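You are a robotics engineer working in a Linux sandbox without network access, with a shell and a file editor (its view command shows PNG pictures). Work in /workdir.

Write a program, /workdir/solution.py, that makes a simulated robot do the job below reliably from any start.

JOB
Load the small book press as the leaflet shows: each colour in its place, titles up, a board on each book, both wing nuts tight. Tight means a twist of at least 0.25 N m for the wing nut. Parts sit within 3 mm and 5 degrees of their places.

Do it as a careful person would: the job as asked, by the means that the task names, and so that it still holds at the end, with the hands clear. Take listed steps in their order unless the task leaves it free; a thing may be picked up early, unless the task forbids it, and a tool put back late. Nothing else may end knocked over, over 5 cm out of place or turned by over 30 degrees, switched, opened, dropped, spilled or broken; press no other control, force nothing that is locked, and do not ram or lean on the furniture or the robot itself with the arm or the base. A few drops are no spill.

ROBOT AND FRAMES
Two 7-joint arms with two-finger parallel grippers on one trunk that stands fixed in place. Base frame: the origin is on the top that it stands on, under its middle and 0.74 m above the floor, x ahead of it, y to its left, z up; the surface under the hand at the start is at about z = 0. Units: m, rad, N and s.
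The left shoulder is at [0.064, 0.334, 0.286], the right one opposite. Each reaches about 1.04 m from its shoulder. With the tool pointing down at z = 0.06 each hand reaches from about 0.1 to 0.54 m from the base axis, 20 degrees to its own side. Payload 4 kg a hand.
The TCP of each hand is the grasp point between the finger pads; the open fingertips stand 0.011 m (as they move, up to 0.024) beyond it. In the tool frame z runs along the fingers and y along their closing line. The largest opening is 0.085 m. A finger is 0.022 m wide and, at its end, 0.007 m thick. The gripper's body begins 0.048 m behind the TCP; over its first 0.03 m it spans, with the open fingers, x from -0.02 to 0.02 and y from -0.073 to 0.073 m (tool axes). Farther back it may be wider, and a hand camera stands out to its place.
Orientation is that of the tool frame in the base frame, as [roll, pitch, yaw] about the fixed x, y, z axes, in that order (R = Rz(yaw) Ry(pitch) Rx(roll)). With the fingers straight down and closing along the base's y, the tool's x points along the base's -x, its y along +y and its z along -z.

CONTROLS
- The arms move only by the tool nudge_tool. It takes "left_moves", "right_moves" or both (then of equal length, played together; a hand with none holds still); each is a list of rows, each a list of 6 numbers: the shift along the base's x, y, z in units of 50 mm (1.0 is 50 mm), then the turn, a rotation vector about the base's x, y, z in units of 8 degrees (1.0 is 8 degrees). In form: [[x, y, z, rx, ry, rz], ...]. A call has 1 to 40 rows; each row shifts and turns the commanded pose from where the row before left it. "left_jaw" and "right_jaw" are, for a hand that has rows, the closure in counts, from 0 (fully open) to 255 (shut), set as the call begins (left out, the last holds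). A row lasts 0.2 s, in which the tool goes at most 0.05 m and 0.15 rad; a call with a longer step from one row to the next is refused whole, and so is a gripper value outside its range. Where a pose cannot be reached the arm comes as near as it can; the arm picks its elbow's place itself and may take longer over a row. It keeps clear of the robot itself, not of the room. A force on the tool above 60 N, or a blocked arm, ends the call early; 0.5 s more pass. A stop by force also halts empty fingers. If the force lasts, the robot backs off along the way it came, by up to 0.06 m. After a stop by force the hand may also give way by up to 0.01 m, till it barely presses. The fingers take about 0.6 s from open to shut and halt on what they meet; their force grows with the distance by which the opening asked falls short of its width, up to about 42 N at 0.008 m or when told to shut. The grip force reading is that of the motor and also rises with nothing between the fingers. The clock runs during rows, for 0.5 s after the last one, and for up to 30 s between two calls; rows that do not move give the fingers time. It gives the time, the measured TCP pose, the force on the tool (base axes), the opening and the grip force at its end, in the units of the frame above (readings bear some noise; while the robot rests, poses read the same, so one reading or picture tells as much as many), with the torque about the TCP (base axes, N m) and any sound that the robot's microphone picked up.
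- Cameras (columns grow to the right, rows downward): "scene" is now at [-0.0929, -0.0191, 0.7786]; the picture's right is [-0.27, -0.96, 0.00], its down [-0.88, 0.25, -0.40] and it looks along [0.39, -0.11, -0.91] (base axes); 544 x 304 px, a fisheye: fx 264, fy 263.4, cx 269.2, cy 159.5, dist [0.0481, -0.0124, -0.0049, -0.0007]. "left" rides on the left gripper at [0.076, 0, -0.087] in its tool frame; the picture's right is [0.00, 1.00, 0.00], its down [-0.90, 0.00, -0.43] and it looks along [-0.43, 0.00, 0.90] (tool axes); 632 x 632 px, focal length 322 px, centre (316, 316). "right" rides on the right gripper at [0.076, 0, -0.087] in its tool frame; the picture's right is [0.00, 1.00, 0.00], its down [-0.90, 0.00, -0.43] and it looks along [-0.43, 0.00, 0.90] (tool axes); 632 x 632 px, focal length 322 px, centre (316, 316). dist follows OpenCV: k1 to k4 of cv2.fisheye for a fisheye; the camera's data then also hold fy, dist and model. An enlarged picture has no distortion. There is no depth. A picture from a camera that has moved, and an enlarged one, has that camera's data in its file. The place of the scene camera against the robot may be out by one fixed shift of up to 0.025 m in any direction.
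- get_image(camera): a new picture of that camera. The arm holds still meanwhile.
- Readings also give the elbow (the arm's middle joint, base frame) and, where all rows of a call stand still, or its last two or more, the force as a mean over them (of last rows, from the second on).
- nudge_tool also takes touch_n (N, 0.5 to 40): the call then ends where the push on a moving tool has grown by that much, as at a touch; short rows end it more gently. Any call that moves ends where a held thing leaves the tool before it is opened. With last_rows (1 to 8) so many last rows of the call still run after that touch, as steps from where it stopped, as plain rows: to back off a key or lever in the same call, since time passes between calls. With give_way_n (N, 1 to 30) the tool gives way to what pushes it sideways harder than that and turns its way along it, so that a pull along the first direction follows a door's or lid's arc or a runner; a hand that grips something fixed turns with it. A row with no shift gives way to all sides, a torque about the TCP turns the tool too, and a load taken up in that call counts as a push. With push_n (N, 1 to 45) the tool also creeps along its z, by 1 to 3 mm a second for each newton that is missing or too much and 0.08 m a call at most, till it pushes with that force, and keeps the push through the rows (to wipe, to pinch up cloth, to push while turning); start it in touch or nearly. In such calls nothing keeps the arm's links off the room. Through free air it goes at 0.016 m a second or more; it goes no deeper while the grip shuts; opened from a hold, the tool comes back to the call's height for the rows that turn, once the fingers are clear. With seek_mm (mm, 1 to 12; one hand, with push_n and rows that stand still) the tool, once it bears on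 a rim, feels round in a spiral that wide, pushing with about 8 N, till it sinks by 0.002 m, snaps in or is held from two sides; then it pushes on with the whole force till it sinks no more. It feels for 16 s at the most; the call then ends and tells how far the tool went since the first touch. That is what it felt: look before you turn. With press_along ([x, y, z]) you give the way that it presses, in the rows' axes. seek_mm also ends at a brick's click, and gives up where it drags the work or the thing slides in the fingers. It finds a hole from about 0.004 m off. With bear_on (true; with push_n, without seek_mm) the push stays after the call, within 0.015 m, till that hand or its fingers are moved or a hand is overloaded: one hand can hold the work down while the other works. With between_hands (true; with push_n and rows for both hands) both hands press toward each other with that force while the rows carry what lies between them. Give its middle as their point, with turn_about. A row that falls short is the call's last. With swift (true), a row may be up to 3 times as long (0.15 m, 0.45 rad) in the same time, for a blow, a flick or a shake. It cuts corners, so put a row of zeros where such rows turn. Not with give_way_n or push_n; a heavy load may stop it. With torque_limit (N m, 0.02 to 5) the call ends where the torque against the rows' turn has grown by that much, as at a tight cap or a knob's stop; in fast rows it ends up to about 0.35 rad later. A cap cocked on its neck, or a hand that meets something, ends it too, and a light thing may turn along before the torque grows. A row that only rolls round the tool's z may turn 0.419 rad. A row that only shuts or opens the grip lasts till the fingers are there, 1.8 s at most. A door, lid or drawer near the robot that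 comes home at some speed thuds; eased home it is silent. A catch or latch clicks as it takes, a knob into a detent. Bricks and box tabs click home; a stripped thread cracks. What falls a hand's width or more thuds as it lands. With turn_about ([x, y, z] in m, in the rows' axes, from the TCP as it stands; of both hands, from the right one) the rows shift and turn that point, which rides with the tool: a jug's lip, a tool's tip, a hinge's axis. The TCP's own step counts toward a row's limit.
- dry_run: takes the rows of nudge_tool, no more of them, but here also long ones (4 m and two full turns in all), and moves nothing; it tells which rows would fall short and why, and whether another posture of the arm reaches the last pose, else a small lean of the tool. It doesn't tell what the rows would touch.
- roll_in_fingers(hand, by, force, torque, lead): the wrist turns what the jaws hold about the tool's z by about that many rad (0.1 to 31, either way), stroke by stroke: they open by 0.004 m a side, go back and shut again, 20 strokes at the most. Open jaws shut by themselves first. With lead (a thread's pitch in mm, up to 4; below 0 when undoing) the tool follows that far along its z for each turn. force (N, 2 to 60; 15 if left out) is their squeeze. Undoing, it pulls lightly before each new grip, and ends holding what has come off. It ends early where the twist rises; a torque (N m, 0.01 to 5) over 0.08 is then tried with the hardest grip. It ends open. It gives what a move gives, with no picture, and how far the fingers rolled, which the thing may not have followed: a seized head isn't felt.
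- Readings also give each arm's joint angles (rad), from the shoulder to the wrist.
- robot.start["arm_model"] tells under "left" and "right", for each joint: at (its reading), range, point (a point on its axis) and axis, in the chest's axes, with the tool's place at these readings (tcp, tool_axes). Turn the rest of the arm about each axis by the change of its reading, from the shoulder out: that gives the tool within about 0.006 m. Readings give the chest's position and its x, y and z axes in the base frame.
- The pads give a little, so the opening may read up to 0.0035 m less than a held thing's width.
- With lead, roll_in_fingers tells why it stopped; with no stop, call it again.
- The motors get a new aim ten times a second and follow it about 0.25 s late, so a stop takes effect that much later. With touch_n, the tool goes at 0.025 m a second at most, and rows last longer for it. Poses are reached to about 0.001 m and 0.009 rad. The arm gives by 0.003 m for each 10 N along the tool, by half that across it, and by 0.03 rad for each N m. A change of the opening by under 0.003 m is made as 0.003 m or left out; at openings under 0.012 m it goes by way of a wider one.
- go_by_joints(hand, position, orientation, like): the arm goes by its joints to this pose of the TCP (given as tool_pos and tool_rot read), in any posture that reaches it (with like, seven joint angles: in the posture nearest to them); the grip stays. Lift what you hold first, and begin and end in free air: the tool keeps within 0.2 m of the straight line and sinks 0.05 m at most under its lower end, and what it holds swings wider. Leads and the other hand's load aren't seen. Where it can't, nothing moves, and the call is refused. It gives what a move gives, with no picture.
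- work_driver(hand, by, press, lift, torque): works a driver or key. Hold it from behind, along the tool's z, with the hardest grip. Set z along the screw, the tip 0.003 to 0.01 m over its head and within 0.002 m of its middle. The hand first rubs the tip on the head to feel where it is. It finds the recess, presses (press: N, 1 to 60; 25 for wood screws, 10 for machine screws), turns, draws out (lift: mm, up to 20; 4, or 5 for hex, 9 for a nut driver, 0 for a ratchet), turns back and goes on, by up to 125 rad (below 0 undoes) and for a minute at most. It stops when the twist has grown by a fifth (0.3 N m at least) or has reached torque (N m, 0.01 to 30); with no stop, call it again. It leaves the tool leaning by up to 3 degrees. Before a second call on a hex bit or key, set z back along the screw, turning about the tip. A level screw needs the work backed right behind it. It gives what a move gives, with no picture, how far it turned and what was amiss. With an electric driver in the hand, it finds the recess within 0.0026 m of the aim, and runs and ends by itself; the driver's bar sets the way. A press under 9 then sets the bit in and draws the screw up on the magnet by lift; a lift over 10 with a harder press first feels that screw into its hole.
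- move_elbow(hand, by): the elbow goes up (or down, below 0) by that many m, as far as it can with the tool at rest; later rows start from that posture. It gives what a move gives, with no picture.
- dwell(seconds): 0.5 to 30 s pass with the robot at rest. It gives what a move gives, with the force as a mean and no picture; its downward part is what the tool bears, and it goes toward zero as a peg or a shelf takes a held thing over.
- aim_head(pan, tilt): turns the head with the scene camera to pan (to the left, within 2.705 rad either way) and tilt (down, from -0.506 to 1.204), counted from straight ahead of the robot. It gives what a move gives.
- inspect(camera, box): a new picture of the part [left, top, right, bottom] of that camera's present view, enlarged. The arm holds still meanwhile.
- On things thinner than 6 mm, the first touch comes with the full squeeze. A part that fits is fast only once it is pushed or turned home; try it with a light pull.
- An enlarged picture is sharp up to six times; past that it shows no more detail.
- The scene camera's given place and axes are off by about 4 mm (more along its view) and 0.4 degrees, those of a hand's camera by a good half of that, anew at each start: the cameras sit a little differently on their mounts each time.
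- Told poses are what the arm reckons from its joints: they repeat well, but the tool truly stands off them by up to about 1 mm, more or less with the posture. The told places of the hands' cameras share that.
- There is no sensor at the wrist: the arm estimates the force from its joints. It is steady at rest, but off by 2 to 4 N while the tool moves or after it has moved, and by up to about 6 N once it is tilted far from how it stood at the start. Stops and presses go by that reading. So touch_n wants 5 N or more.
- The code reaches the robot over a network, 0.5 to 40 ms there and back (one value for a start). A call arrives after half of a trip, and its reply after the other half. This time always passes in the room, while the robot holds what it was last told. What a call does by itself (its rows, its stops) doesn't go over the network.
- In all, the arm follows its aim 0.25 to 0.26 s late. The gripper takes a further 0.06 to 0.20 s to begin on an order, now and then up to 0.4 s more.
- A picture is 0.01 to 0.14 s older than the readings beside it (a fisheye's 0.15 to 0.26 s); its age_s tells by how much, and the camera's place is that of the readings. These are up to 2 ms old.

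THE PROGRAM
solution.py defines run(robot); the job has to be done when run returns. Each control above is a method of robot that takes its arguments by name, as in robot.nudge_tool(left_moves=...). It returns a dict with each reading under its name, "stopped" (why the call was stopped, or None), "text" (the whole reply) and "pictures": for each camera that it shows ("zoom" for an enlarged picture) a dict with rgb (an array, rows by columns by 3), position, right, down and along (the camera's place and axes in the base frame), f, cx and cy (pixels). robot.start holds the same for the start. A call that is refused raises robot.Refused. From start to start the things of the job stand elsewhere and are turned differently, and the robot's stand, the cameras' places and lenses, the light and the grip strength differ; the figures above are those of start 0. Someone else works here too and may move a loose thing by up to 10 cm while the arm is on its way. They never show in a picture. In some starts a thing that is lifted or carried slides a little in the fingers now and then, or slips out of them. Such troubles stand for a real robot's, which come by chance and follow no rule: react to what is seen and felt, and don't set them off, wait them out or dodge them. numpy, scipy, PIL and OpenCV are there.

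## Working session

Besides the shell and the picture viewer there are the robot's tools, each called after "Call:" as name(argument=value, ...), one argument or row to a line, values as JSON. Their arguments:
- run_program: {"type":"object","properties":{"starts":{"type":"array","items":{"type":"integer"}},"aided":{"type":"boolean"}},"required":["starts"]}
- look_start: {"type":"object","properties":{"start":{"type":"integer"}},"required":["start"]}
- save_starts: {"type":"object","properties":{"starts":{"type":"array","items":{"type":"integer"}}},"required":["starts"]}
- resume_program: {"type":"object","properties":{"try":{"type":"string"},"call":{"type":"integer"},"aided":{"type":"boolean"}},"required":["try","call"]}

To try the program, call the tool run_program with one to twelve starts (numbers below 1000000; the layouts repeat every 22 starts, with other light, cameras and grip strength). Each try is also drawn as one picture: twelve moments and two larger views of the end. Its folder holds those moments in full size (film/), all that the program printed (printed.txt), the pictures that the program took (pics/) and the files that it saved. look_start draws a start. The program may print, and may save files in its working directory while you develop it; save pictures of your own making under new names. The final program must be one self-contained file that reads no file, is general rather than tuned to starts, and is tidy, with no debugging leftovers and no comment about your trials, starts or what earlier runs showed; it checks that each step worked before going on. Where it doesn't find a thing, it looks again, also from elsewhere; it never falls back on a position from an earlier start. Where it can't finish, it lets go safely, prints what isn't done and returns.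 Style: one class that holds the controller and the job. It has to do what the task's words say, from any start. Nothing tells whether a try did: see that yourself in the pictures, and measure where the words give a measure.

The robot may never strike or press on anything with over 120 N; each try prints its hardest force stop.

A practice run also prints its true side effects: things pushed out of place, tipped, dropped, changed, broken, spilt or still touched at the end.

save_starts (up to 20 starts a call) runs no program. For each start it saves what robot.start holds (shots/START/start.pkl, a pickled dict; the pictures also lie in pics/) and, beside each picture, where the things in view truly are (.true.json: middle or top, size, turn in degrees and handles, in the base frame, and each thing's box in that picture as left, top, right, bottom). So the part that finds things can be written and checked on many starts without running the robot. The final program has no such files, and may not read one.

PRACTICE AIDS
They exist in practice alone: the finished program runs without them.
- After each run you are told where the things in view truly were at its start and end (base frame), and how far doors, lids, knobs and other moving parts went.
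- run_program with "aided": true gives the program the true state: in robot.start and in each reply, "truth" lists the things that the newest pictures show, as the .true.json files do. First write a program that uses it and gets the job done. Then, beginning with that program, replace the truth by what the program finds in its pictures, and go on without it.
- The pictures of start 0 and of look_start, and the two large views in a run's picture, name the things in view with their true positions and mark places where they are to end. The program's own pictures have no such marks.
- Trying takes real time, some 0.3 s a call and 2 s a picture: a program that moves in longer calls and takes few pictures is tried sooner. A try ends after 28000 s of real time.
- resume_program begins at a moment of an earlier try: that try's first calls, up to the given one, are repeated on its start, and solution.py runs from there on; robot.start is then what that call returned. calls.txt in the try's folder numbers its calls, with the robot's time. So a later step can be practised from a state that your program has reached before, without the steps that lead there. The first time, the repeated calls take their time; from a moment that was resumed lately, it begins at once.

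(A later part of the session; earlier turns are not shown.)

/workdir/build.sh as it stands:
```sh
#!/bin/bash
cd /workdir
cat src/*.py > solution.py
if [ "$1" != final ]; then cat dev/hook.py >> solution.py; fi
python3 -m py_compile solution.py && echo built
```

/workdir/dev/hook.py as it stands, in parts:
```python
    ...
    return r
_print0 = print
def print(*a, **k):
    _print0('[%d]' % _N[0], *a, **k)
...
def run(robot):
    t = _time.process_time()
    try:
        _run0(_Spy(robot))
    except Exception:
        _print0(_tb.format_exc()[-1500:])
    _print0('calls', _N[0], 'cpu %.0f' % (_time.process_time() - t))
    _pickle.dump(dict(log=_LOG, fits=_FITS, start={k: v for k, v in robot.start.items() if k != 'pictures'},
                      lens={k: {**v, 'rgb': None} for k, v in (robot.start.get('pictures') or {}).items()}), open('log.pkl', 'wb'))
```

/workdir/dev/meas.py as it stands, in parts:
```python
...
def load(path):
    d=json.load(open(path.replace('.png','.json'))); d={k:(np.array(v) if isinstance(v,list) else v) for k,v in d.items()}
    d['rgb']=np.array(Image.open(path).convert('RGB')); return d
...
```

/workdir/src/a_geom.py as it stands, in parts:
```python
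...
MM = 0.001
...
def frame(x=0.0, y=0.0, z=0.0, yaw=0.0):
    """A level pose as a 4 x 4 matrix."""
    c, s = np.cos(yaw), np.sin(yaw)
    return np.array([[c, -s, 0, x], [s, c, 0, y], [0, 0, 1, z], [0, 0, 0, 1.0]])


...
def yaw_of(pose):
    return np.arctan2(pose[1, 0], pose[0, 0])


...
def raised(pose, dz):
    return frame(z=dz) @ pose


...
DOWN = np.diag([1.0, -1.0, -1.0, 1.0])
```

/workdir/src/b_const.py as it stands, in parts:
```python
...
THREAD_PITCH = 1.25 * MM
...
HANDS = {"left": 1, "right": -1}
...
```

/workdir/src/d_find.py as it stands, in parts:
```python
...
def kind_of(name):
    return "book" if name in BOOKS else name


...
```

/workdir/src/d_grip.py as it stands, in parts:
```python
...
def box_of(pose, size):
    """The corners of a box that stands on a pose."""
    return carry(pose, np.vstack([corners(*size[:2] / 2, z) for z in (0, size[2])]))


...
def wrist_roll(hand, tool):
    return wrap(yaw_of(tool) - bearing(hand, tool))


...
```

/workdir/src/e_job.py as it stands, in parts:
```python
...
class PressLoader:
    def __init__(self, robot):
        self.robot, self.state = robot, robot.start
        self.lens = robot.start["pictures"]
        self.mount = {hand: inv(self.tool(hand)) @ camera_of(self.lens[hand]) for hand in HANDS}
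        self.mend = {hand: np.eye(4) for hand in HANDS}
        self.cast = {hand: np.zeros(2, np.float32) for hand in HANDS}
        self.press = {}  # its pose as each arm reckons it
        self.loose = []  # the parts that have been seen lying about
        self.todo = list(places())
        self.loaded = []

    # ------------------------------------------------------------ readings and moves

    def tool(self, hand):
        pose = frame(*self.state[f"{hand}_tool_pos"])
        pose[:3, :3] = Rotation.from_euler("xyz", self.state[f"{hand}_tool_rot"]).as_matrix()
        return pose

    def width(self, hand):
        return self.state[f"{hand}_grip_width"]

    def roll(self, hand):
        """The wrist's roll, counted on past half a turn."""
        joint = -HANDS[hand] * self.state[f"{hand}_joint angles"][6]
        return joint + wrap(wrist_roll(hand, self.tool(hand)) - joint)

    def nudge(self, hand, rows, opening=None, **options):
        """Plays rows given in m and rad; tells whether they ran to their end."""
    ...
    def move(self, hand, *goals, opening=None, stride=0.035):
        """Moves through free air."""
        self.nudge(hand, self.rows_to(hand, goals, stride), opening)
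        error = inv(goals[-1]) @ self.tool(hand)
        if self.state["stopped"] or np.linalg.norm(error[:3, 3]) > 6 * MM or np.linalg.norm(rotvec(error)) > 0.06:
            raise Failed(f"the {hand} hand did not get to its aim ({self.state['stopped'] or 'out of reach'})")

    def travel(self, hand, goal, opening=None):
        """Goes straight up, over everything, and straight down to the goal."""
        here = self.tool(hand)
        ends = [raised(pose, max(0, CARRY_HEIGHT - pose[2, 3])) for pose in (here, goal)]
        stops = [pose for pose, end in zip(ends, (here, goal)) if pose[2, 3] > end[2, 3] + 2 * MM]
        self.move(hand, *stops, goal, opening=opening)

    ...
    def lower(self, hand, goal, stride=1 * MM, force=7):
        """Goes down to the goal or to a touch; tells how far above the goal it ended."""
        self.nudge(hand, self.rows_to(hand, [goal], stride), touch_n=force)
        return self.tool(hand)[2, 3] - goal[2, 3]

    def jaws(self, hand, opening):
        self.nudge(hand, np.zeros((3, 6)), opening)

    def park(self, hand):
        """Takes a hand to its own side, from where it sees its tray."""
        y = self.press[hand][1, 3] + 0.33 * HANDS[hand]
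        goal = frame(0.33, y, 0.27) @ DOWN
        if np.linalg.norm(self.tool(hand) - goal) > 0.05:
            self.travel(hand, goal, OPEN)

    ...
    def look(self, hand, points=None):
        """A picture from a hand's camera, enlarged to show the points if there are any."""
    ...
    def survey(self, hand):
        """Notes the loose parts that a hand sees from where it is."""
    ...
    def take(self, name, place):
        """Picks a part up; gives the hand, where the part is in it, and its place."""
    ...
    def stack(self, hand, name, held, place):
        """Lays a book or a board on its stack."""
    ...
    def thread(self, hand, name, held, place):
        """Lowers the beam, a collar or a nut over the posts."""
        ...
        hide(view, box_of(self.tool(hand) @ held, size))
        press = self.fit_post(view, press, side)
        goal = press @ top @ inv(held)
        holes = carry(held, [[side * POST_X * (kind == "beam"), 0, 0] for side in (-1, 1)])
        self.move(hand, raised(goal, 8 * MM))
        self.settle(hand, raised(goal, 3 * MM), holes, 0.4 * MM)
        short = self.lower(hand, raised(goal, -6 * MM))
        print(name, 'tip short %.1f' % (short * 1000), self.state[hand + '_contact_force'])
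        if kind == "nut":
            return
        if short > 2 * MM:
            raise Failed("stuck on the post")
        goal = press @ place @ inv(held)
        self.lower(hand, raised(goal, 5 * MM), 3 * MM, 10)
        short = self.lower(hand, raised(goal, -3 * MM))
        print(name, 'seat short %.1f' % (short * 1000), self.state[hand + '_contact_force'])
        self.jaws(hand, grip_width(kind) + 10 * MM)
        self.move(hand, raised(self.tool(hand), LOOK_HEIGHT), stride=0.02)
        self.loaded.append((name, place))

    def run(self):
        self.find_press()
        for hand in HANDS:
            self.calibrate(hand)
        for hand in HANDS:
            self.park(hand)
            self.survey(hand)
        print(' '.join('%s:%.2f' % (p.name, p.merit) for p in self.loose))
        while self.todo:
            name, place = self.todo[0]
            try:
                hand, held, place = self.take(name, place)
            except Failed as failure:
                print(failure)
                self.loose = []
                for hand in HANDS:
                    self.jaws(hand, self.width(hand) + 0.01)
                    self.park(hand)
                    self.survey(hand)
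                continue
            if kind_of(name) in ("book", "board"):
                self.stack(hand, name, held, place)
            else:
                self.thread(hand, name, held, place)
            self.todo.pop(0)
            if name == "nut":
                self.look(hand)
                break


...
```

Call:
resume_program(
  try="012_start0",
  call=295,
  aided=true,
)

```text
start 0: the program ran to its end; ended at 629 s after 61 calls; force stops 0; side effects: mini nut1 is still touched; mini collar0 does not stay where it was left; picture: runs/013_start0/film.png
truly, at the start (base frame, m): small book press middle [0.363, -0.128, 0.066], turned -91.0 degrees; miniature book middle [0.37, 0.17, 0.011], turned -88.0 degrees; pressing board middle [0.272, -0.328, 0.009], turned -92.0 degrees; miniature book middle [0.272, 0.252, 0.011], turned -93.0 degrees; pressing board middle [0.272, -0.41, 0.009], turned -89.0 degrees; miniature book middle [0.272, 0.088, 0.011], turned -89.0 degrees; pressing board middle [0.272, -0.492, 0.009], turned -87.0 degrees; miniature book middle [0.37, 0.088, 0.011], turned -88.0 degrees; pressing board middle [0.37, -0.328, 0.009], turned -92.0 degrees; miniature book middle [0.272, 0.17, 0.011], turned -93.0 degrees; pressing board middle [0.37, -0.41, 0.009], turned -89.0 degrees; miniature book middle [0.37, 0.252, 0.011], turned -89.0 degrees; pressing board middle [0.37, -0.492, 0.009], turned -87.0 degrees; press beam middle [0.453, -0.41, 0.013], turned -90.0 degrees; steel collar middle [0.45, 0.195, 0.009], turned -90.0 degrees; steel collar middle [0.45, 0.145, 0.009], turned -90.0 degrees
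truly, at the end (base frame, m): small book press middle [0.363, -0.128, 0.066], turned -91.0 degrees; pressing board middle [0.363, -0.17, 0.086], turned -91.0 degrees; miniature book middle [0.363, -0.17, 0.029], turned -91.0 degrees; pressing board middle [0.367, -0.085, 0.063], turned -92.0 degrees; miniature book middle [0.367, -0.086, 0.052], turned -91.0 degrees; pressing board middle [0.359, -0.088, 0.086], turned -93.0 degrees; miniature book middle [0.364, -0.17, 0.052], turned -91.0 degrees; pressing board middle [0.363, -0.169, 0.063], turned -92.0 degrees; miniature book middle [0.366, -0.085, 0.075], turned -91.0 degrees; miniature book middle [0.362, -0.17, 0.075], turned -91.0 degrees; pressing board middle [0.362, -0.171, 0.04], turned -92.0 degrees; press beam middle [0.362, -0.128, 0.106], turned 89.0 degrees; steel collar middle [0.366, -0.025, 0.11], turned -122.0 degrees; steel collar middle [0.361, -0.23, 0.128], turned -110.0 degrees; wing nut middle [0.45, 0.255, 0.016], turned -90.0 degrees; wing nut middle [0.366, -0.026, 0.128], turned 133.0 degrees
ll 1.72 j7 -0.73 w 20.4 F [-0.4, 0.1, 0.0] T [0.0, -0.09, 0.03] t 602  []
step [365.9 -25.6 145.9] yaw 45 roll 1.66 j7 -0.67 w 20.4 F [-0.1, 0.4, 0.1] T [0.12, 0.18, 0.26] t 603  []
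step [365.9 -25.6 145.8] yaw 41 roll 1.58 j7 -0.60 w 20.4 F [-1.9, 0.4, 0.7] T [0.24, -0.18, 0.12] t 605  []
step [365.9 -25.6 145.8] yaw 37 roll 1.51 j7 -0.53 w 20.4 F [-1.5, -0.2, 0.6] T [0.18, -0.02, 0.06] t 606  []
    [('small boo', [0.363, -0.128, 0.066], -91.0, 0)]
step [365.9 -25.6 145.8] yaw 33 roll 1.44 j7 -0.46 w 20.4 F [-0.2, 0.6, 0.1] T [-0.25, 0.1, 0.11] t 607  []
step [365.9 -25.6 145.8] yaw 29 roll 1.37 j7 -0.40 w 20.4 F [0.0, 0.2, 0.2] T [0.14, 0.22, 0.02] t 609  []
step [365.9 -25.6 145.8] yaw 25 roll 1.30 j7 -0.33 w 20.4 F [-1.0, -0.4, 0.3] T [0.17, -0.02, -0.02] t 610  []
step [365.9 -25.6 145.8] yaw 21 roll 1.24 j7 -0.27 w 20.4 F [-0.5, 1.2, 0.3] T [-0.17, 0.11, -0.13] t 611  []
step [365.9 -25.6 145.8] yaw 17 roll 1.16 j7 -0.20 w 20.4 F [-1.0, 0.9, 0.0] T [0.06, 0.03, 0.15] t 613  []
step [365.9 -25.6 145.7] yaw 13 roll 1.09 j7 -0.13 w 20.4 F [-1.2, 0.8, 0.9] T [-0.05, -0.08, 0.14] t 614  []
step [365.9 -25.6 145.7] yaw 9 roll 1.03 j7 -0.07 w 20.4 F [-0.9, 0.7, -0.1] T [0.16, 0.02, 0.11] t 615  []
step [365.9 -25.7 145.7] yaw 5 roll 0.95 j7 -0.01 w 20.4 F [-1.1, 0.5, 0.5] T [0.04, 0.02, -0.02] t 617  []
    [('small boo', [0.363, -0.128, 0.066], -91.0, 0)]
step [365.9 -25.7 145.7] yaw 1 roll 0.88 j7 0.06 w 20.4 F [-1.5, 0.5, -0.4] T [0.01, -0.07, 0.07] t 618  []
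step [365.8 -25.7 145.7] yaw -3 roll 0.82 j7 0.13 w 20.4 F [-0.5, 0.2, -0.1] T [0.16, 0.0, 0.07] t 620  []
step [365.8 -25.7 145.7] yaw -7 roll 0.74 j7 0.19 w 20.4 F [-0.1, 0.6, 0.6] T [-0.05, 0.04, 0.17] t 621  []
step [365.8 -25.7 145.7] yaw -11 roll 0.67 j7 0.26 w 20.4 F [0.1, -0.6, -0.1] T [0.29, 0.11, 0.18] t 622  []
step [365.8 -25.7 145.6] yaw -15 roll 0.61 j7 0.32 w 20.4 F [-0.3, -0.2, -0.3] T [0.19, 0.0, 0.03] t 624  []
step [365.8 -25.7 145.6] yaw -19 roll 0.54 j7 0.39 w 20.4 F [0.2, 0.7, -0.5] T [0.01, 0.14, -0.06] t 625  []
step [365.8 -25.7 145.6] yaw -23 roll 0.46 j7 0.45 w 20.4 F [-0.3, 0.4, 0.6] T [0.02, 0.21, 0.09] t 626  []
step [365.8 -25.7 145.6] yaw -27 roll 0.39 j7 0.52 w 20.4 F [0.2, 0.6, 0.5] T [0.16, 0.06, 0.1] t 628  []
    [('small boo', [0.363, -0.128, 0.066], -91.0, 0), ('wing nut', [0.45, 0.255, 0.016], -90.0, 0), ('wing nut', [0.366, -0.026, 0.128], 137.0, 0)]
step [365.8 -25.7 145.6] yaw -31 roll 0.32 j7 0.58 w 20.4 F [-0.7, 1.2, 0.7] T [-0.07, -0.12, 0.1] t 629  []
```

```bash
cd /workdir && cat runs/013_start0/printed.txt | cut -c1-200
```

```text
start [365.6 -25.8 146.3] yaw 69 roll 2.07 j7 -1.32 w 20.4 F [-2.7, 0.0, 2.3] T [0.13, 0.02, 0.07] t 504  []
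cw [365.9 -25.6 145.7] yaw -111 roll -1.07 j7 1.33 w 20.4 F [-0.5, -0.4, 0.3] T [0.26, 0.05, 0.12] t 509  []
  shut [365.9 -25.6 146. ] yaw 69 roll 2.07 j7 -1.11 w 20.4 F [-1.9, -1.0, 1.8] T [0.26, 0.03, 0.15] t 515  []
cw [365.7 -25.7 145.4] yaw -111 roll -1.06 j7 1.70 w 20.4 F [0.1, 0.9, -0.7] T [-0.04, 0.08, 0.16] t 521  []
  shut [365.8 -25.9 145.8] yaw 69 roll 2.07 j7 -1.10 w 20.4 F [0.0, 1.5, 0.8] T [-0.05, 0.04, 0.16] t 528  []
cw [365.9 -25.5 145.2] yaw -111 roll -1.06 j7 1.72 w 20.4 F [0.7, -0.6, -0.6] T [0.05, 0.03, -0.01] t 534  []
  shut [365.7 -26.  145.7] yaw 69 roll 2.07 j7 -1.09 w 20.4 F [-0.2, -1.1, 1.1] T [0.2, 0.24, 0.15] t 542  []
cw [365.8 -25.6 145. ] yaw -111 roll -1.06 j7 1.74 w 20.4 F [-0.8, 0.3, 0.5] T [-0.02, -0.21, 0.07] t 547  []
  shut [365.7 -25.8 145.8] yaw 69 roll 2.07 j7 -1.08 w 20.4 F [-2.0, 0.2, -0.2] T [0.21, -0.12, 0.31] t 555  []
cw [365.9 -25.7 145.4] yaw -111 roll -1.07 j7 1.77 w 20.4 F [-0.4, 0.1, 0.6] T [0.06, 0.02, 0.03] t 561  []
  shut [365.3 -26.3 145.9] yaw 69 roll 2.07 j7 -1.07 w 20.4 F [-1.4, -1.0, 0.3] T [0.42, 0.31, 0.09] t 568  []
cw [365.9 -25.5 145.2] yaw -111 roll -1.06 j7 1.79 w 20.4 F [0.9, -0.5, -0.3] T [0.13, -0.22, -0.11] t 574  []
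  shut [365.6 -25.7 146.1] yaw 69 roll 2.07 j7 -1.07 w 20.4 F [-1.5, 0.4, 0.2] T [0.11, -0.05, 0.06] t 582  []
cw [365.7 -25.8 145.5] yaw -111 roll -1.07 j7 1.82 w 20.4 F [0.0, -0.7, 0.5] T [0.31, 0.06, 0.07] t 588  []
  shut [365.9 -25.5 145.9] yaw 69 roll 2.07 j7 -1.06 w 20.4 F [-0.4, -0.3, 0.6] T [0.3, 0.14, 0.07] t 595  []
step [365.9 -25.5 145.9] yaw 65 roll 2.00 j7 -0.99 w 20.4 F [0.4, 0.3, 0.4] T [0.04, 0.21, 0.02] t 597  []
step [365.9 -25.5 145.9] yaw 61 roll 1.93 j7 -0.93 w 20.4 F [0.0, 0.3, 0.4] T [0.1, 0.15, 0.2] t 598  []
step [365.9 -25.5 145.9] yaw 57 roll 1.86 j7 -0.86 w 20.4 F [0.3, -0.5, -0.5] T [0.14, 0.27, 0.23] t 599  []
step [365.9 -25.5 145.9] yaw 53 roll 1.79 j7 -0.79 w 20.4 F [-0.6, 0.3, -0.6] T [0.06, 0.04, 0.0] t 601  []
step [365.9 -25.5 145.9] yaw 49 roll 1.72 j7 -0.73 w 20.4 F [-0.4, 0.1, 0.0] T [0.0, -0.09, 0.03] t 602  []
step [365.9 -25.6 145.9] yaw 45 roll 1.66 j7 -0.67 w 20.4 F [-0.1, 0.4, 0.1] T [0.12, 0.18, 0.26] t 603  []
step [365.9 -25.6 145.8] yaw 41 roll 1.58 j7 -0.60 w 20.4 F [-1.9, 0.4, 0.7] T [0.24, -0.18, 0.12] t 605  []
step [365.9 -25.6 145.8] yaw 37 roll 1.51 j7 -0.53 w 20.4 F [-1.5, -0.2, 0.6] T [0.18, -0.02, 0.06] t 606  []
    [('small boo', [0.363, -0.128, 0.066], -91.0, 0)]
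step [365.9 -25.6 145.8] yaw 33 roll 1.44 j7 -0.46 w 20.4 F [-0.2, 0.6, 0.1] T [-0.25, 0.1, 0.11] t 607  []
step [365.9 -25.6 145.8] yaw 29 roll 1.37 j7 -0.40 w 20.4 F [0.0, 0.2, 0.2] T [0.14, 0.22, 0.02] t 609  []
step [365.9 -25.6 145.8] yaw 25 roll 1.30 j7 -0.33 w 20.4 F [-1.0, -0.4, 0.3] T [0.17, -0.02, -0.02] t 610  []
step [365.9 -25.6 145.8] yaw 21 roll 1.24 j7 -0.27 w 20.4 F [-0.5, 1.2, 0.3] T [-0.17, 0.11, -0.13] t 611  []
step [365.9 -25.6 145.8] yaw 17 roll 1.16 j7 -0.20 w 20.4 F [-1.0, 0.9, 0.0] T [0.06, 0.03, 0.15] t 613  []
step [365.9 -25.6 145.7] yaw 13 roll 1.09 j7 -0.13 w 20.4 F [-1.2, 0.8, 0.9] T [-0.05, -0.08, 0.14] t 614  []
step [365.9 -25.6 145.7] yaw 9 roll 1.03 j7 -0.07 w 20.4 F [-0.9, 0.7, -0.1] T [0.16, 0.02, 0.11] t 615  []
step [365.9 -25.7 145.7] yaw 5 roll 0.95 j7 -0.01 w 20.4 F [-1.1, 0.5, 0.5] T [0.04, 0.02, -0.02] t 617  []
    [('small boo', [0.363, -0.128, 0.066], -91.0, 0)]
step [365.9 -25.7 145.7] yaw 1 roll 0.88 j7 0.06 w 20.4 F [-1.5, 0.5, -0.4] T [0.01, -0.07, 0.07] t 618  []
step [365.8 -25.7 145.7] yaw -3 roll 0.82 j7 0.13 w 20.4 F [-0.5, 0.2, -0.1] T [0.16, 0.0, 0.07] t 620  []
step [365.8 -25.7 145.7] yaw -7 roll 0.74 j7 0.19 w 20.4 F [-0.1, 0.6, 0.6] T [-0.05, 0.04, 0.17] t 621  []
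step [365.8 -25.7 145.7] yaw -11 roll 0.67 j7 0.26 w 20.4 F [0.1, -0.6, -0.1] T [0.29, 0.11, 0.18] t 622  []
step [365.8 -25.7 145.6] yaw -15 roll 0.61 j7 0.32 w 20.4 F [-0.3, -0.2, -0.3] T [0.19, 0.0, 0.03] t 624  []
step [365.8 -25.7 145.6] yaw -19 roll 0.54 j7 0.39 w 20.4 F [0.2, 0.7, -0.5] T [0.01, 0.14, -0.06] t 625  []
step [365.8 -25.7 145.6] yaw -23 roll 0.46 j7 0.45 w 20.4 F [-0.3, 0.4, 0.6] T [0.02, 0.21, 0.09] t 626  []
step [365.8 -25.7 145.6] yaw -27 roll 0.39 j7 0.52 w 20.4 F [0.2, 0.6, 0.5] T [0.16, 0.06, 0.1] t 628  []
    [('small boo', [0.363, -0.128, 0.066], -91.0, 0), ('wing nut', [0.45, 0.255, 0.016], -90.0, 0), ('wing nut', [0.366, -0.026, 0.128], 137.0, 0)]
step [365.8 -25.7 145.6] yaw -31 roll 0.32 j7 0.58 w 20.4 F [-0.7, 1.2, 0.7] T [-0.07, -0.12, 0.1] t 629  []
```

```bash
cd /workdir && python3 - <<'E'
p='src/e_job.py'
s=open(p).read()
s=s.replace("""        if kind == "nut":
            return
""","""        if kind == "nut":
            short = self.lower(hand, raised(goal, -11 * MM), force=6)
            print('catch', short)
            self.nuts.append(SimpleNamespace(hand=hand, grip=self.tool(hand), held=held, turned=0.0))
            self.run_down(self.nuts[-1], 11 * np.pi)
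            self.leave(self.nuts[-1])
            self.loaded.append((name, place))
            return
""")
s=s.replace("        self.loaded = []\n","        self.loaded = []\n        self.nuts = []\n")
s=s.replace("""    def run(self):
""","""    def nut_grip(self, nut):
        pose = frame(*nut.grip[:3, 3], yaw_of(nut.grip) - nut.turned) @ DOWN
        pose = raised(pose, -nut.turned / (2 * np.pi) * THREAD_PITCH)
        return min((pose, pose @ frame(yaw=np.pi)), key=lambda p: abs(wrist_roll(nut.hand, p) - 1.1))

    def twist(self, nut, angle, step, limit):
        hand = nut.hand
        n = int(np.ceil(angle / step))
        before = self.roll(hand)
        row = np.array([0, 0, -THREAD_PITCH / (2 * np.pi), 0, 0, -1]) * angle / n
        free = self.nudge(hand, [row] * n + [np.zeros(6)], torque_limit=limit)
        nut.turned += before - self.roll(hand)
        return free

    def regrip(self, nut):
        self.jaws(nut.hand, 58 * MM)
        self.move(nut.hand, self.nut_grip(nut))
        self.jaws(nut.hand, 0)

    def run_down(self, nut, angle):
        while nut.turned < angle - 0.1:
            if self.roll(nut.hand) < -0.5:
                self.regrip(nut)
            free = self.twist(nut, min(np.pi, angle - nut.turned, self.roll(nut.hand) + 2.3), 0.3, 0.6)
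            print('turned %.1f' % (nut.turned / np.pi), free, self.state[nut.hand + '_contact_force'], self.state[nut.hand + '_wrist_torque'], round(self.tool(nut.hand)[2, 3] * 1000, 1))

    def leave(self, nut):
        self.jaws(nut.hand, 58 * MM)
        self.move(nut.hand, raised(self.tool(nut.hand), 0.05))
        self.look(nut.hand, box_of(frame(*nut.grip[:2, 3], 0.11), np.array([0.05, 0.05, 0.03])))

    def torque(self, hand, n=4):
        readings = []
        for _ in range(n):
            self.nudge(hand, np.zeros((1, 6)))
            readings.append(self.state[f"{hand}_wrist_torque"][2])
        return readings

    def tighten(self):
        for k in range(10):
            nut = self.nuts[(k + 1) % 2]
            self.travel(nut.hand, raised(self.nut_grip(nut), 0.03), 58 * MM)
            self.move(nut.hand, self.nut_grip(nut), stride=0.01)
            print('free', self.torque(nut.hand))
            self.jaws(nut.hand, 0)
            for j in range(4):
                free = self.twist(nut, np.pi / 8, 0.08, 1.2)
                t = self.torque(nut.hand)
                print('nut', (k + 1) % 2, 'turned %.2f' % (nut.turned / np.pi), free, t, self.state[nut.hand + '_contact_force'], self.width(nut.hand))
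                if np.mean(t) > 0.8 or not free:
                    break
            self.leave(nut)

    def run(self):
""")
s=s.replace("""            if name == "nut":
                self.look(hand)
                break
""","""        self.tighten()
        for hand in HANDS:
            self.park(hand)
""")
open(p,'w').write(s)
p='dev/hook.py'
s=open(p).read()
s=s.replace("_print0 = print\n","""_SNAP = {}
def _snap(method):
    f = getattr(PressLoader, method)
    def g(self, *a, **k):
        _SNAP[_N[0]] = _pickle.dumps({x: y for x, y in vars(self).items() if x not in ('robot', 'state', 'lens')} | {'lens': {h: {**v, 'rgb': [0] * 632} for h, v in self.lens.items()}})
        _SNAP['at', _N[0]] = method
        return f(self, *a, **k)
    setattr(PressLoader, method, g)
for _m in ('take', 'tighten'): _snap(_m)
_print0 = print
""").replace("dict(log=_LOG,","dict(log=_LOG, snap=_SNAP,")
open(p,'w').write(s)
E
./build.sh
```

```text
built
```

Call:
run_program(
  starts=[1],
  aided=true,
)

```text
start 1: the program ran to its end; ended at 228 s after 139 calls; force stops 0; side effects: none; picture: runs/014_start1/film.png
truly, at the start (base frame, m): small book press middle [0.328, -0.129, 0.066], turned -129.0 degrees; miniature book middle [0.37, 0.17, 0.011], turned -88.0 degrees; pressing board middle [0.272, -0.328, 0.009], turned -92.0 degrees; miniature book middle [0.272, 0.252, 0.011], turned -93.0 degrees; pressing board middle [0.272, -0.41, 0.009], turned -89.0 degrees; miniature book middle [0.272, 0.088, 0.011], turned -89.0 degrees; pressing board middle [0.272, -0.492, 0.009], turned -87.0 degrees; miniature book middle [0.37, 0.088, 0.011], turned -88.0 degrees; pressing board middle [0.37, -0.328, 0.009], turned -92.0 degrees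; miniature book middle [0.272, 0.17, 0.011], turned -93.0 degrees; pressing board middle [0.37, -0.41, 0.009], turned -89.0 degrees; miniature book middle [0.37, 0.252, 0.011], turned -89.0 degrees; pressing board middle [0.37, -0.492, 0.009], turned -87.0 degrees; press beam middle [0.453, -0.41, 0.013], turned -90.0 degrees; steel collar middle [0.45, 0.195, 0.009], turned -90.0 degrees; steel collar middle [0.45, 0.145, 0.009], turned -90.0 degrees
truly, at the end (base frame, m): small book press middle [0.328, -0.129, 0.066], turned -129.0 degrees; miniature book middle [0.354, -0.097, 0.029], turned -129.0 degrees; pressing board middle [0.272, -0.328, 0.009], turned -92.0 degrees; pressing board middle [0.356, -0.096, 0.063], turned -129.0 degrees; miniature book middle [0.355, -0.098, 0.052], turned -129.0 degrees; pressing board middle [0.296, -0.498, 0.041], turned -79.0 degrees; miniature book middle [0.302, -0.161, 0.052], turned -129.0 degrees; pressing board middle [0.37, -0.328, 0.009], turned -92.0 degrees; miniature book middle [0.272, 0.17, 0.011], turned -93.0 degrees; pressing board middle [0.355, -0.097, 0.041], turned -129.0 degrees; miniature book middle [0.37, 0.252, 0.011], turned -89.0 degrees; pressing board middle [0.302, -0.162, 0.041], turned -129.0 degrees; press beam middle [0.453, -0.41, 0.013], turned -90.0 degrees; steel collar middle [0.45, 0.195, 0.009], turned -90.0 degrees; wing nut middle [0.45, 0.255, 0.016], turned -90.0 degrees; wing nut middle [0.45, 0.085, 0.016], turned -90.0 degrees
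[24] board:0.86 board:0.81 black:0.77 board:0.75 green:0.71 purple:0.71 yellow:0.71 blue:0.71 beam:0.69 board:0.68 red:0.64 board:0.63 board:0.61 nut:0.56 collar:0.48 nut:0.44 board:0.42 blue:0.34 collar:0.32 green:0.27 board:0.27 board:0.25 green:0.25 board:0.25 board:0.23 green:0.20 blue:0.20 collar:0.19 green:0.18 green:0.17 collar:0.17 green:0.15 collar:0.15 board:0.15 nut:0.15 beam:0.15 collar:0.14 collar:0.13 collar:0.12
[38] red short 2.8 err [0.7 0.5 0.4] -0.2 sup 0.88 1.00
[51] blue short 3.0 err [0.9 0.7 0.2] 0.2 sup 0.84 0.93
[69] board short 2.9 err [-0.1  0.5  0.6] -0.5 sup 0.90 0.65
[82] board short 2.4 err [0.3 0.6 0.3] 0.1 sup 0.81 0.67
[96] green short 2.6 err [0.9 1.4 0.3] -0.4 sup 0.83 0.99
[100] the fingers met something on the way to the yellow
[118] yellow short 3.1 err [-0.4  0.6  0.6] -0.1 sup 0.88 1.00
[133] board short 2.4 err [ 0.3 -1.4  0.6] -0.3 sup 0.95 0.84
[139]   #139 stopped: stopped in row 6 (right hand): the held thing left the tool; the commanded pose is now the measured one
Traceback (most recent call last):
  File "solution.py", line 1091, in run
    _run0(_Spy(robot))
    ~~~~~^^^^^^^^^^^^^
  File "solution.py", line 1042, in run
    PressLoader(robot).run()
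    ~~~~~~~~~~~~~~~~~~~~~~^^
  File "solution.py", line 1032, in run
    self.stack(hand, name, held, place)
    ~~~~~~~~~~^^^^^^^^^^^^^^^^^^^^^^^^^
  File "solution.py", line 880, in stack
    self.travel(hand, raised(goal, CARRY_HEIGHT - goal[2, 3]))
    ~~~~~~~~~~~^^^^^^^^^^^^^^^^^^^^^^^^^^^^^^^^^^^^^^^^^^^^^^^
  File "solution.py", line 691, in travel
    self.move(hand, *stops, goal, opening=opening)
    ~~~~~~~~~^^^^^^^^^^^^^^^^^^^^^^^^^^^^^^^^^^^^^
  File "solution.py", line 684, in move
    raise Failed(f"the {hand} hand did not get to its aim ({self.state['stopped'] or 'out of reach'})")
<run_path>.Failed: the right hand did not get to its aim (stopped in row 6 (right hand): the held thing left the tool; the commanded pose is now the measured one)

calls 139 cpu 9
```

```bash
cd /workdir && cat runs/014_start1/printed.txt | cut -c1-200 | head -120
```

```text
[24] board:0.86 board:0.81 black:0.77 board:0.75 green:0.71 purple:0.71 yellow:0.71 blue:0.71 beam:0.69 board:0.68 red:0.64 board:0.63 board:0.61 nut:0.56 collar:0.48 nut:0.44 board:0.42 blue:0.34 col
[38] red short 2.8 err [0.7 0.5 0.4] -0.2 sup 0.88 1.00
[51] blue short 3.0 err [0.9 0.7 0.2] 0.2 sup 0.84 0.93
[69] board short 2.9 err [-0.1  0.5  0.6] -0.5 sup 0.90 0.65
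[82] board short 2.4 err [0.3 0.6 0.3] 0.1 sup 0.81 0.67
[96] green short 2.6 err [0.9 1.4 0.3] -0.4 sup 0.83 0.99
[100] the fingers met something on the way to the yellow
[118] yellow short 3.1 err [-0.4  0.6  0.6] -0.1 sup 0.88 1.00
[133] board short 2.4 err [ 0.3 -1.4  0.6] -0.3 sup 0.95 0.84
[139]   #139 stopped: stopped in row 6 (right hand): the held thing left the tool; the commanded pose is now the measured one
Traceback (most recent call last):
  File "solution.py", line 1091, in run
    _run0(_Spy(robot))
    ~~~~~^^^^^^^^^^^^^
  File "solution.py", line 1042, in run
    PressLoader(robot).run()
    ~~~~~~~~~~~~~~~~~~~~~~^^
  File "solution.py", line 1032, in run
    self.stack(hand, name, held, place)
    ~~~~~~~~~~^^^^^^^^^^^^^^^^^^^^^^^^^
  File "solution.py", line 880, in stack
    self.travel(hand, raised(goal, CARRY_HEIGHT - goal[2, 3]))
    ~~~~~~~~~~~^^^^^^^^^^^^^^^^^^^^^^^^^^^^^^^^^^^^^^^^^^^^^^^
  File "solution.py", line 691, in travel
    self.move(hand, *stops, goal, opening=opening)
    ~~~~~~~~~^^^^^^^^^^^^^^^^^^^^^^^^^^^^^^^^^^^^^
  File "solution.py", line 684, in move
    raise Failed(f"the {hand} hand did not get to its aim ({self.state['stopped'] or 'out of reach'})")
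<run_path>.Failed: the right hand did not get to its aim (stopped in row 6 (right hand): the held thing left the tool; the commanded pose is now the measured one)

calls 139 cpu 9
```

```bash
cd /workdir && python3 dev/rep.py 014 l 97 102 | cut -c1-200; python3 dev/rep.py 014 l 134 139 | cut -c1-300; python3 - <<'E'
import pickle
D=pickle.load(open('/workdir/runs/014_start1/log.pkl','rb'))
print(D['log'][-1][3]['text'][:1200])
print(D['log'][-1][3].keys())
for n in (98,102):
    for e in D['log']:
        if n<=e[0]<=n+4 and e[3].get('truth'): print(e[0],e[1],[(t['name'][:6],t['centre'],t['yaw']) for t in (e[3]['truth']['things'] if isinstance(e[3]['truth'],dict) else e[3]['truth']) if 'mini' in t['name']])
E
```

```text
97 l 14 d [ 20.6 200.7 -39.1] [-0.3  0.  41.4] {'left_jaw': 69} -> [393.6  87.6  97.7] [180.    8.2   1.7] w60.8 F [0.8, 3.0, 1.4] T [-0.37, 0.03, 0.0] 
98 inspect {'camera': 'left', 'box': [236, 233, 398, 395]} 
99 l 3 d [ -0.1   1.1 -46.7] [-0.  -0.2  0.4] {} -> [393.7  89.1  51.2] [179.9   8.    2.1] w60.8 F [0.2, -0.1, 1.9] T [0.04, -0.13, 0.08] 
100 l 9 d [ -0.2  -0.4 -22.2] [ 0.1 -0.  -0.1] {'touch_n': 7} -> [394.1  87.8  34.9] [-180.     8.     2.2] w60.8 F [0.9, -1.0, 3.1] T [0.15, 0.01, 0.03] stopped in row 9 (left hand): the force on the
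101 l 3 d [0. 0. 0.] [0. 0. 0.] {'left_jaw': 43} -> [394.1  87.8  34.8] [-180.     8.     2.2] w70.8 F [1.4, -1.2, 1.7] T [0.11, -0.01, 0.01] 
102 l 12 d [-64.1 113.2 235.2] [ 0.2 -8.  -2.2] {'left_jaw': 0} -> [330.2 200.9 269.9] [179.8   0.2   0.2] w84.8 F [1.2, 0.7, 0.1] T [0.02, 0.14, -0.12] 
134 r 20 d [ -78.9 -381.9  -55. ] [-0.2 -0.3 41.7] {'right_jaw': 57} -> [ 295.  -492.5   97. ] [179.9   8.    2.5] w64.7 F [1.9, 0.4, 0.1] T [0.01, -0.03, 0.09] 
135 inspect {'camera': 'right', 'box': [232, 224, 400, 392]} 
136 r 3 d [  0.6  -0.1 -53. ] [0.1 0.  0.4] {} -> [ 295.7 -492.1   43.5] [-179.8    8.3    3. ] w64.7 F [-2.8, -2.3, -1.3] T [0.21, -0.53, 0.06] 
137 r 7 d [ -0.1  -0.5 -16.5] [-0.2 -0.3 -0.1] {'touch_n': 7} -> [ 295.9 -493.3   27.1] [179.9   7.9   3. ] w64.7 F [0.3, 0.2, -0.1] T [0.06, -0.08, 0.12] 
138 r 3 d [0. 0. 0.] [0. 0. 0.] {'right_jaw': 117} -> [ 296.  -493.3   27.3] [179.9   7.9   3. ] w56.0 F [0.6, -0.7, 0.5] T [0.16, -0.06, 0.11] 
139 r 17 d [ 24.5 316.1 162.7] [  0.   0. -42.] {} -> [ 296.1 -493.1  189.3] [179.9   7.8   3. ] w45.9 F [1.7, 0.0, -0.3] T [-0.01, 0.1, 0.07] stopped in row 6 (right hand): the held thing left the tool; the commanded pose is now the measured one
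clock: 228.3
left_tool_pos: [0.33, 0.2009, 0.2703]
left_tool_rot: [-3.138, 0.003, -0.005]
left_contact_force: [-0.7, 1.7, 1.4]
left_wrist_torque: [-0.15, -0.23, -0.1]
left_grip_width: 0.0848
left_grip_force: 0.1
left_joint angles: [1.037, 0.017, 0.611, 1.97, -0.01, 1.161, -0.417]
left_elbow: [0.0709, 0.324, 0.706]
right_tool_pos: [0.2961, -0.4931, 0.1893]
right_tool_rot: [3.14, 0.136, 0.052]
right_contact_force: [1.7, 0.0, -0.3]
right_wrist_torque: [-0.01, 0.1, 0.07]
right_grip_width: 0.0459
right_grip_force: 0.1
right_joint angles: [-0.265, 0.192, 0.305, 2.089, 0.028, 0.979, 0.604]
right_elbow: [0.1371, -0.3571, 0.699]
right joints allow a turn about the tool's z of: [5.236, -2.618]
chest position: [0.0001, 0.0, 0.2857]
chest axes: [[1.0, 0.0, 0.0], [0.0, 1.0, 0.0], [0.0, 0.0, 1.0]]
head pan, tilt: [-0.541, 1.154]
stopped in row 6 (right hand): the held thing left the tool; the commanded pose is now the measured one
dict_keys(['stopped', 'text', 'clock', 'left_tool_pos', 'left_tool_rot', 'left_contact_force', 'left_wrist_torque', 'left_grip_width', 'left_grip_force', 'left_joint angles', 'left_elbow', 'right_tool_pos', 'right_tool_rot', 'right_contact_force', 'right_wrist_torque', 'right_grip_width', 'right_grip_force', 'right_joint angles', 'right_elbow', "right joints allow a turn about the tool's z of", 'chest position', 'chest axes', 'head pan, tilt', 'stopped in row 6 (right hand)', 'truth', 'pictures'])
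98 inspect [('miniat', [0.354, -0.097, 0.029], -129.0), ('miniat', [0.301, -0.163, 0.029], -129.0), ('miniat', [0.355, -0.098, 0.052], -129.0), ('miniat', [0.37, 0.088, 0.011], -88.0), ('miniat', [0.272, 0.17, 0.011], -93.0), ('miniat', [0.37, 0.252, 0.011], -89.0)]
99 nudge_tool [('miniat', [0.354, -0.097, 0.029], -129.0), ('miniat', [0.301, -0.163, 0.029], -129.0), ('miniat', [0.355, -0.098, 0.052], -129.0), ('miniat', [0.344, 0.102, 0.011], -88.0), ('miniat', [0.272, 0.17, 0.011], -93.0), ('miniat', [0.37, 0.252, 0.011], -89.0)]
100 nudge_tool [('miniat', [0.354, -0.097, 0.029], -129.0), ('miniat', [0.301, -0.163, 0.029], -129.0), ('miniat', [0.355, -0.098, 0.052], -129.0), ('miniat', [0.344, 0.102, 0.011], -88.0), ('miniat', [0.272, 0.17, 0.011], -93.0), ('miniat', [0.37, 0.252, 0.011], -89.0)]
101 nudge_tool [('miniat', [0.354, -0.097, 0.029], -129.0), ('miniat', [0.301, -0.163, 0.029], -129.0), ('miniat', [0.355, -0.098, 0.052], -129.0), ('miniat', [0.344, 0.102, 0.011], -88.0), ('miniat', [0.272, 0.17, 0.011], -93.0), ('miniat', [0.37, 0.252, 0.011], -89.0)]
102 nudge_tool [('miniat', [0.354, -0.097, 0.029], -129.0), ('miniat', [0.301, -0.163, 0.029], -129.0), ('miniat', [0.355, -0.098, 0.052], -129.0), ('miniat', [0.344, 0.102, 0.011], -88.0), ('miniat', [0.272, 0.17, 0.011], -93.0), ('miniat', [0.37, 0.252, 0.011], -89.0)]
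102 nudge_tool [('miniat', [0.354, -0.097, 0.029], -129.0), ('miniat', [0.301, -0.163, 0.029], -129.0), ('miniat', [0.355, -0.098, 0.052], -129.0), ('miniat', [0.344, 0.102, 0.011], -88.0), ('miniat', [0.272, 0.17, 0.011], -93.0), ('miniat', [0.37, 0.252, 0.011], -89.0)]
103 get_image [('miniat', [0.354, -0.097, 0.029], -129.0), ('miniat', [0.301, -0.163, 0.029], -129.0), ('miniat', [0.355, -0.098, 0.052], -129.0), ('miniat', [0.344, 0.102, 0.011], -88.0), ('miniat', [0.272, 0.17, 0.011], -93.0), ('miniat', [0.37, 0.252, 0.011], -89.0)]
104 nudge_tool [('miniat', [0.354, -0.097, 0.029], -129.0), ('miniat', [0.301, -0.163, 0.029], -129.0), ('miniat', [0.355, -0.098, 0.052], -129.0), ('miniat', [0.344, 0.102, 0.011], -88.0), ('miniat', [0.272, 0.17, 0.011], -93.0), ('miniat', [0.37, 0.252, 0.011], -89.0)]
105 get_image [('miniat', [0.354, -0.097, 0.029], -129.0), ('miniat', [0.301, -0.163, 0.029], -129.0), ('miniat', [0.355, -0.098, 0.052], -129.0), ('miniat', [0.344, 0.102, 0.011], -88.0), ('miniat', [0.272, 0.17, 0.011], -93.0), ('miniat', [0.37, 0.252, 0.011], -89.0)]
106 nudge_tool [('miniat', [0.354, -0.097, 0.029], -129.0), ('miniat', [0.301, -0.163, 0.029], -129.0), ('miniat', [0.355, -0.098, 0.052], -129.0), ('miniat', [0.344, 0.102, 0.011], -88.0), ('miniat', [0.272, 0.17, 0.011], -93.0), ('miniat', [0.37, 0.252, 0.011], -89.0)]
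```

View /workdir/runs/014_start1/film.png

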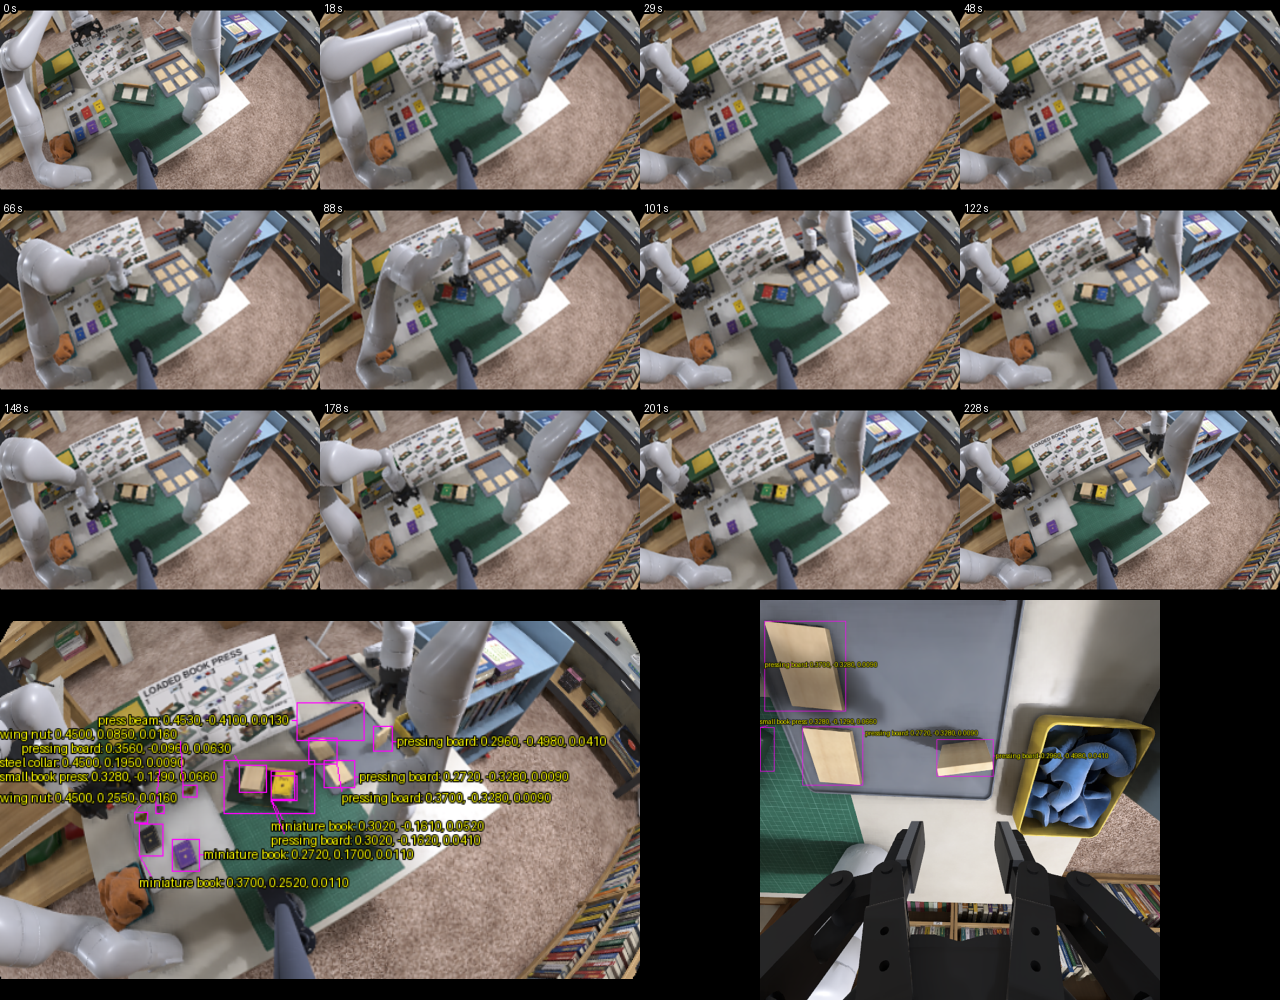

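```bash
cd /workdir && python3 - <<'E'
p='src/e_job.py'
s=open(p).read()
a=s.index("        while self.todo:\n")
b=s.index("        self.tighten()\n")
s=s[:a]+"""        fails = 0
        while self.todo:
            name, place = self.todo[0]
            try:
                hand, held, place = self.take(name, place)
                if kind_of(name) in ("book", "board"):
                    self.stack(hand, name, held, place)
                else:
                    self.thread(hand, name, held, place)
            except Failed as failure:
                print(failure)
                fails += 1
                if fails > 5:
                    return
                self.loose = []
                for hand in HANDS:
                    self.jaws(hand, self.width(hand) + 0.01)
                    self.park(hand)
                    self.survey(hand)
                continue
            self.todo.pop(0)
"""+s[b:]
open(p,'w').write(s)
E
./build.sh
```

```text
built
```

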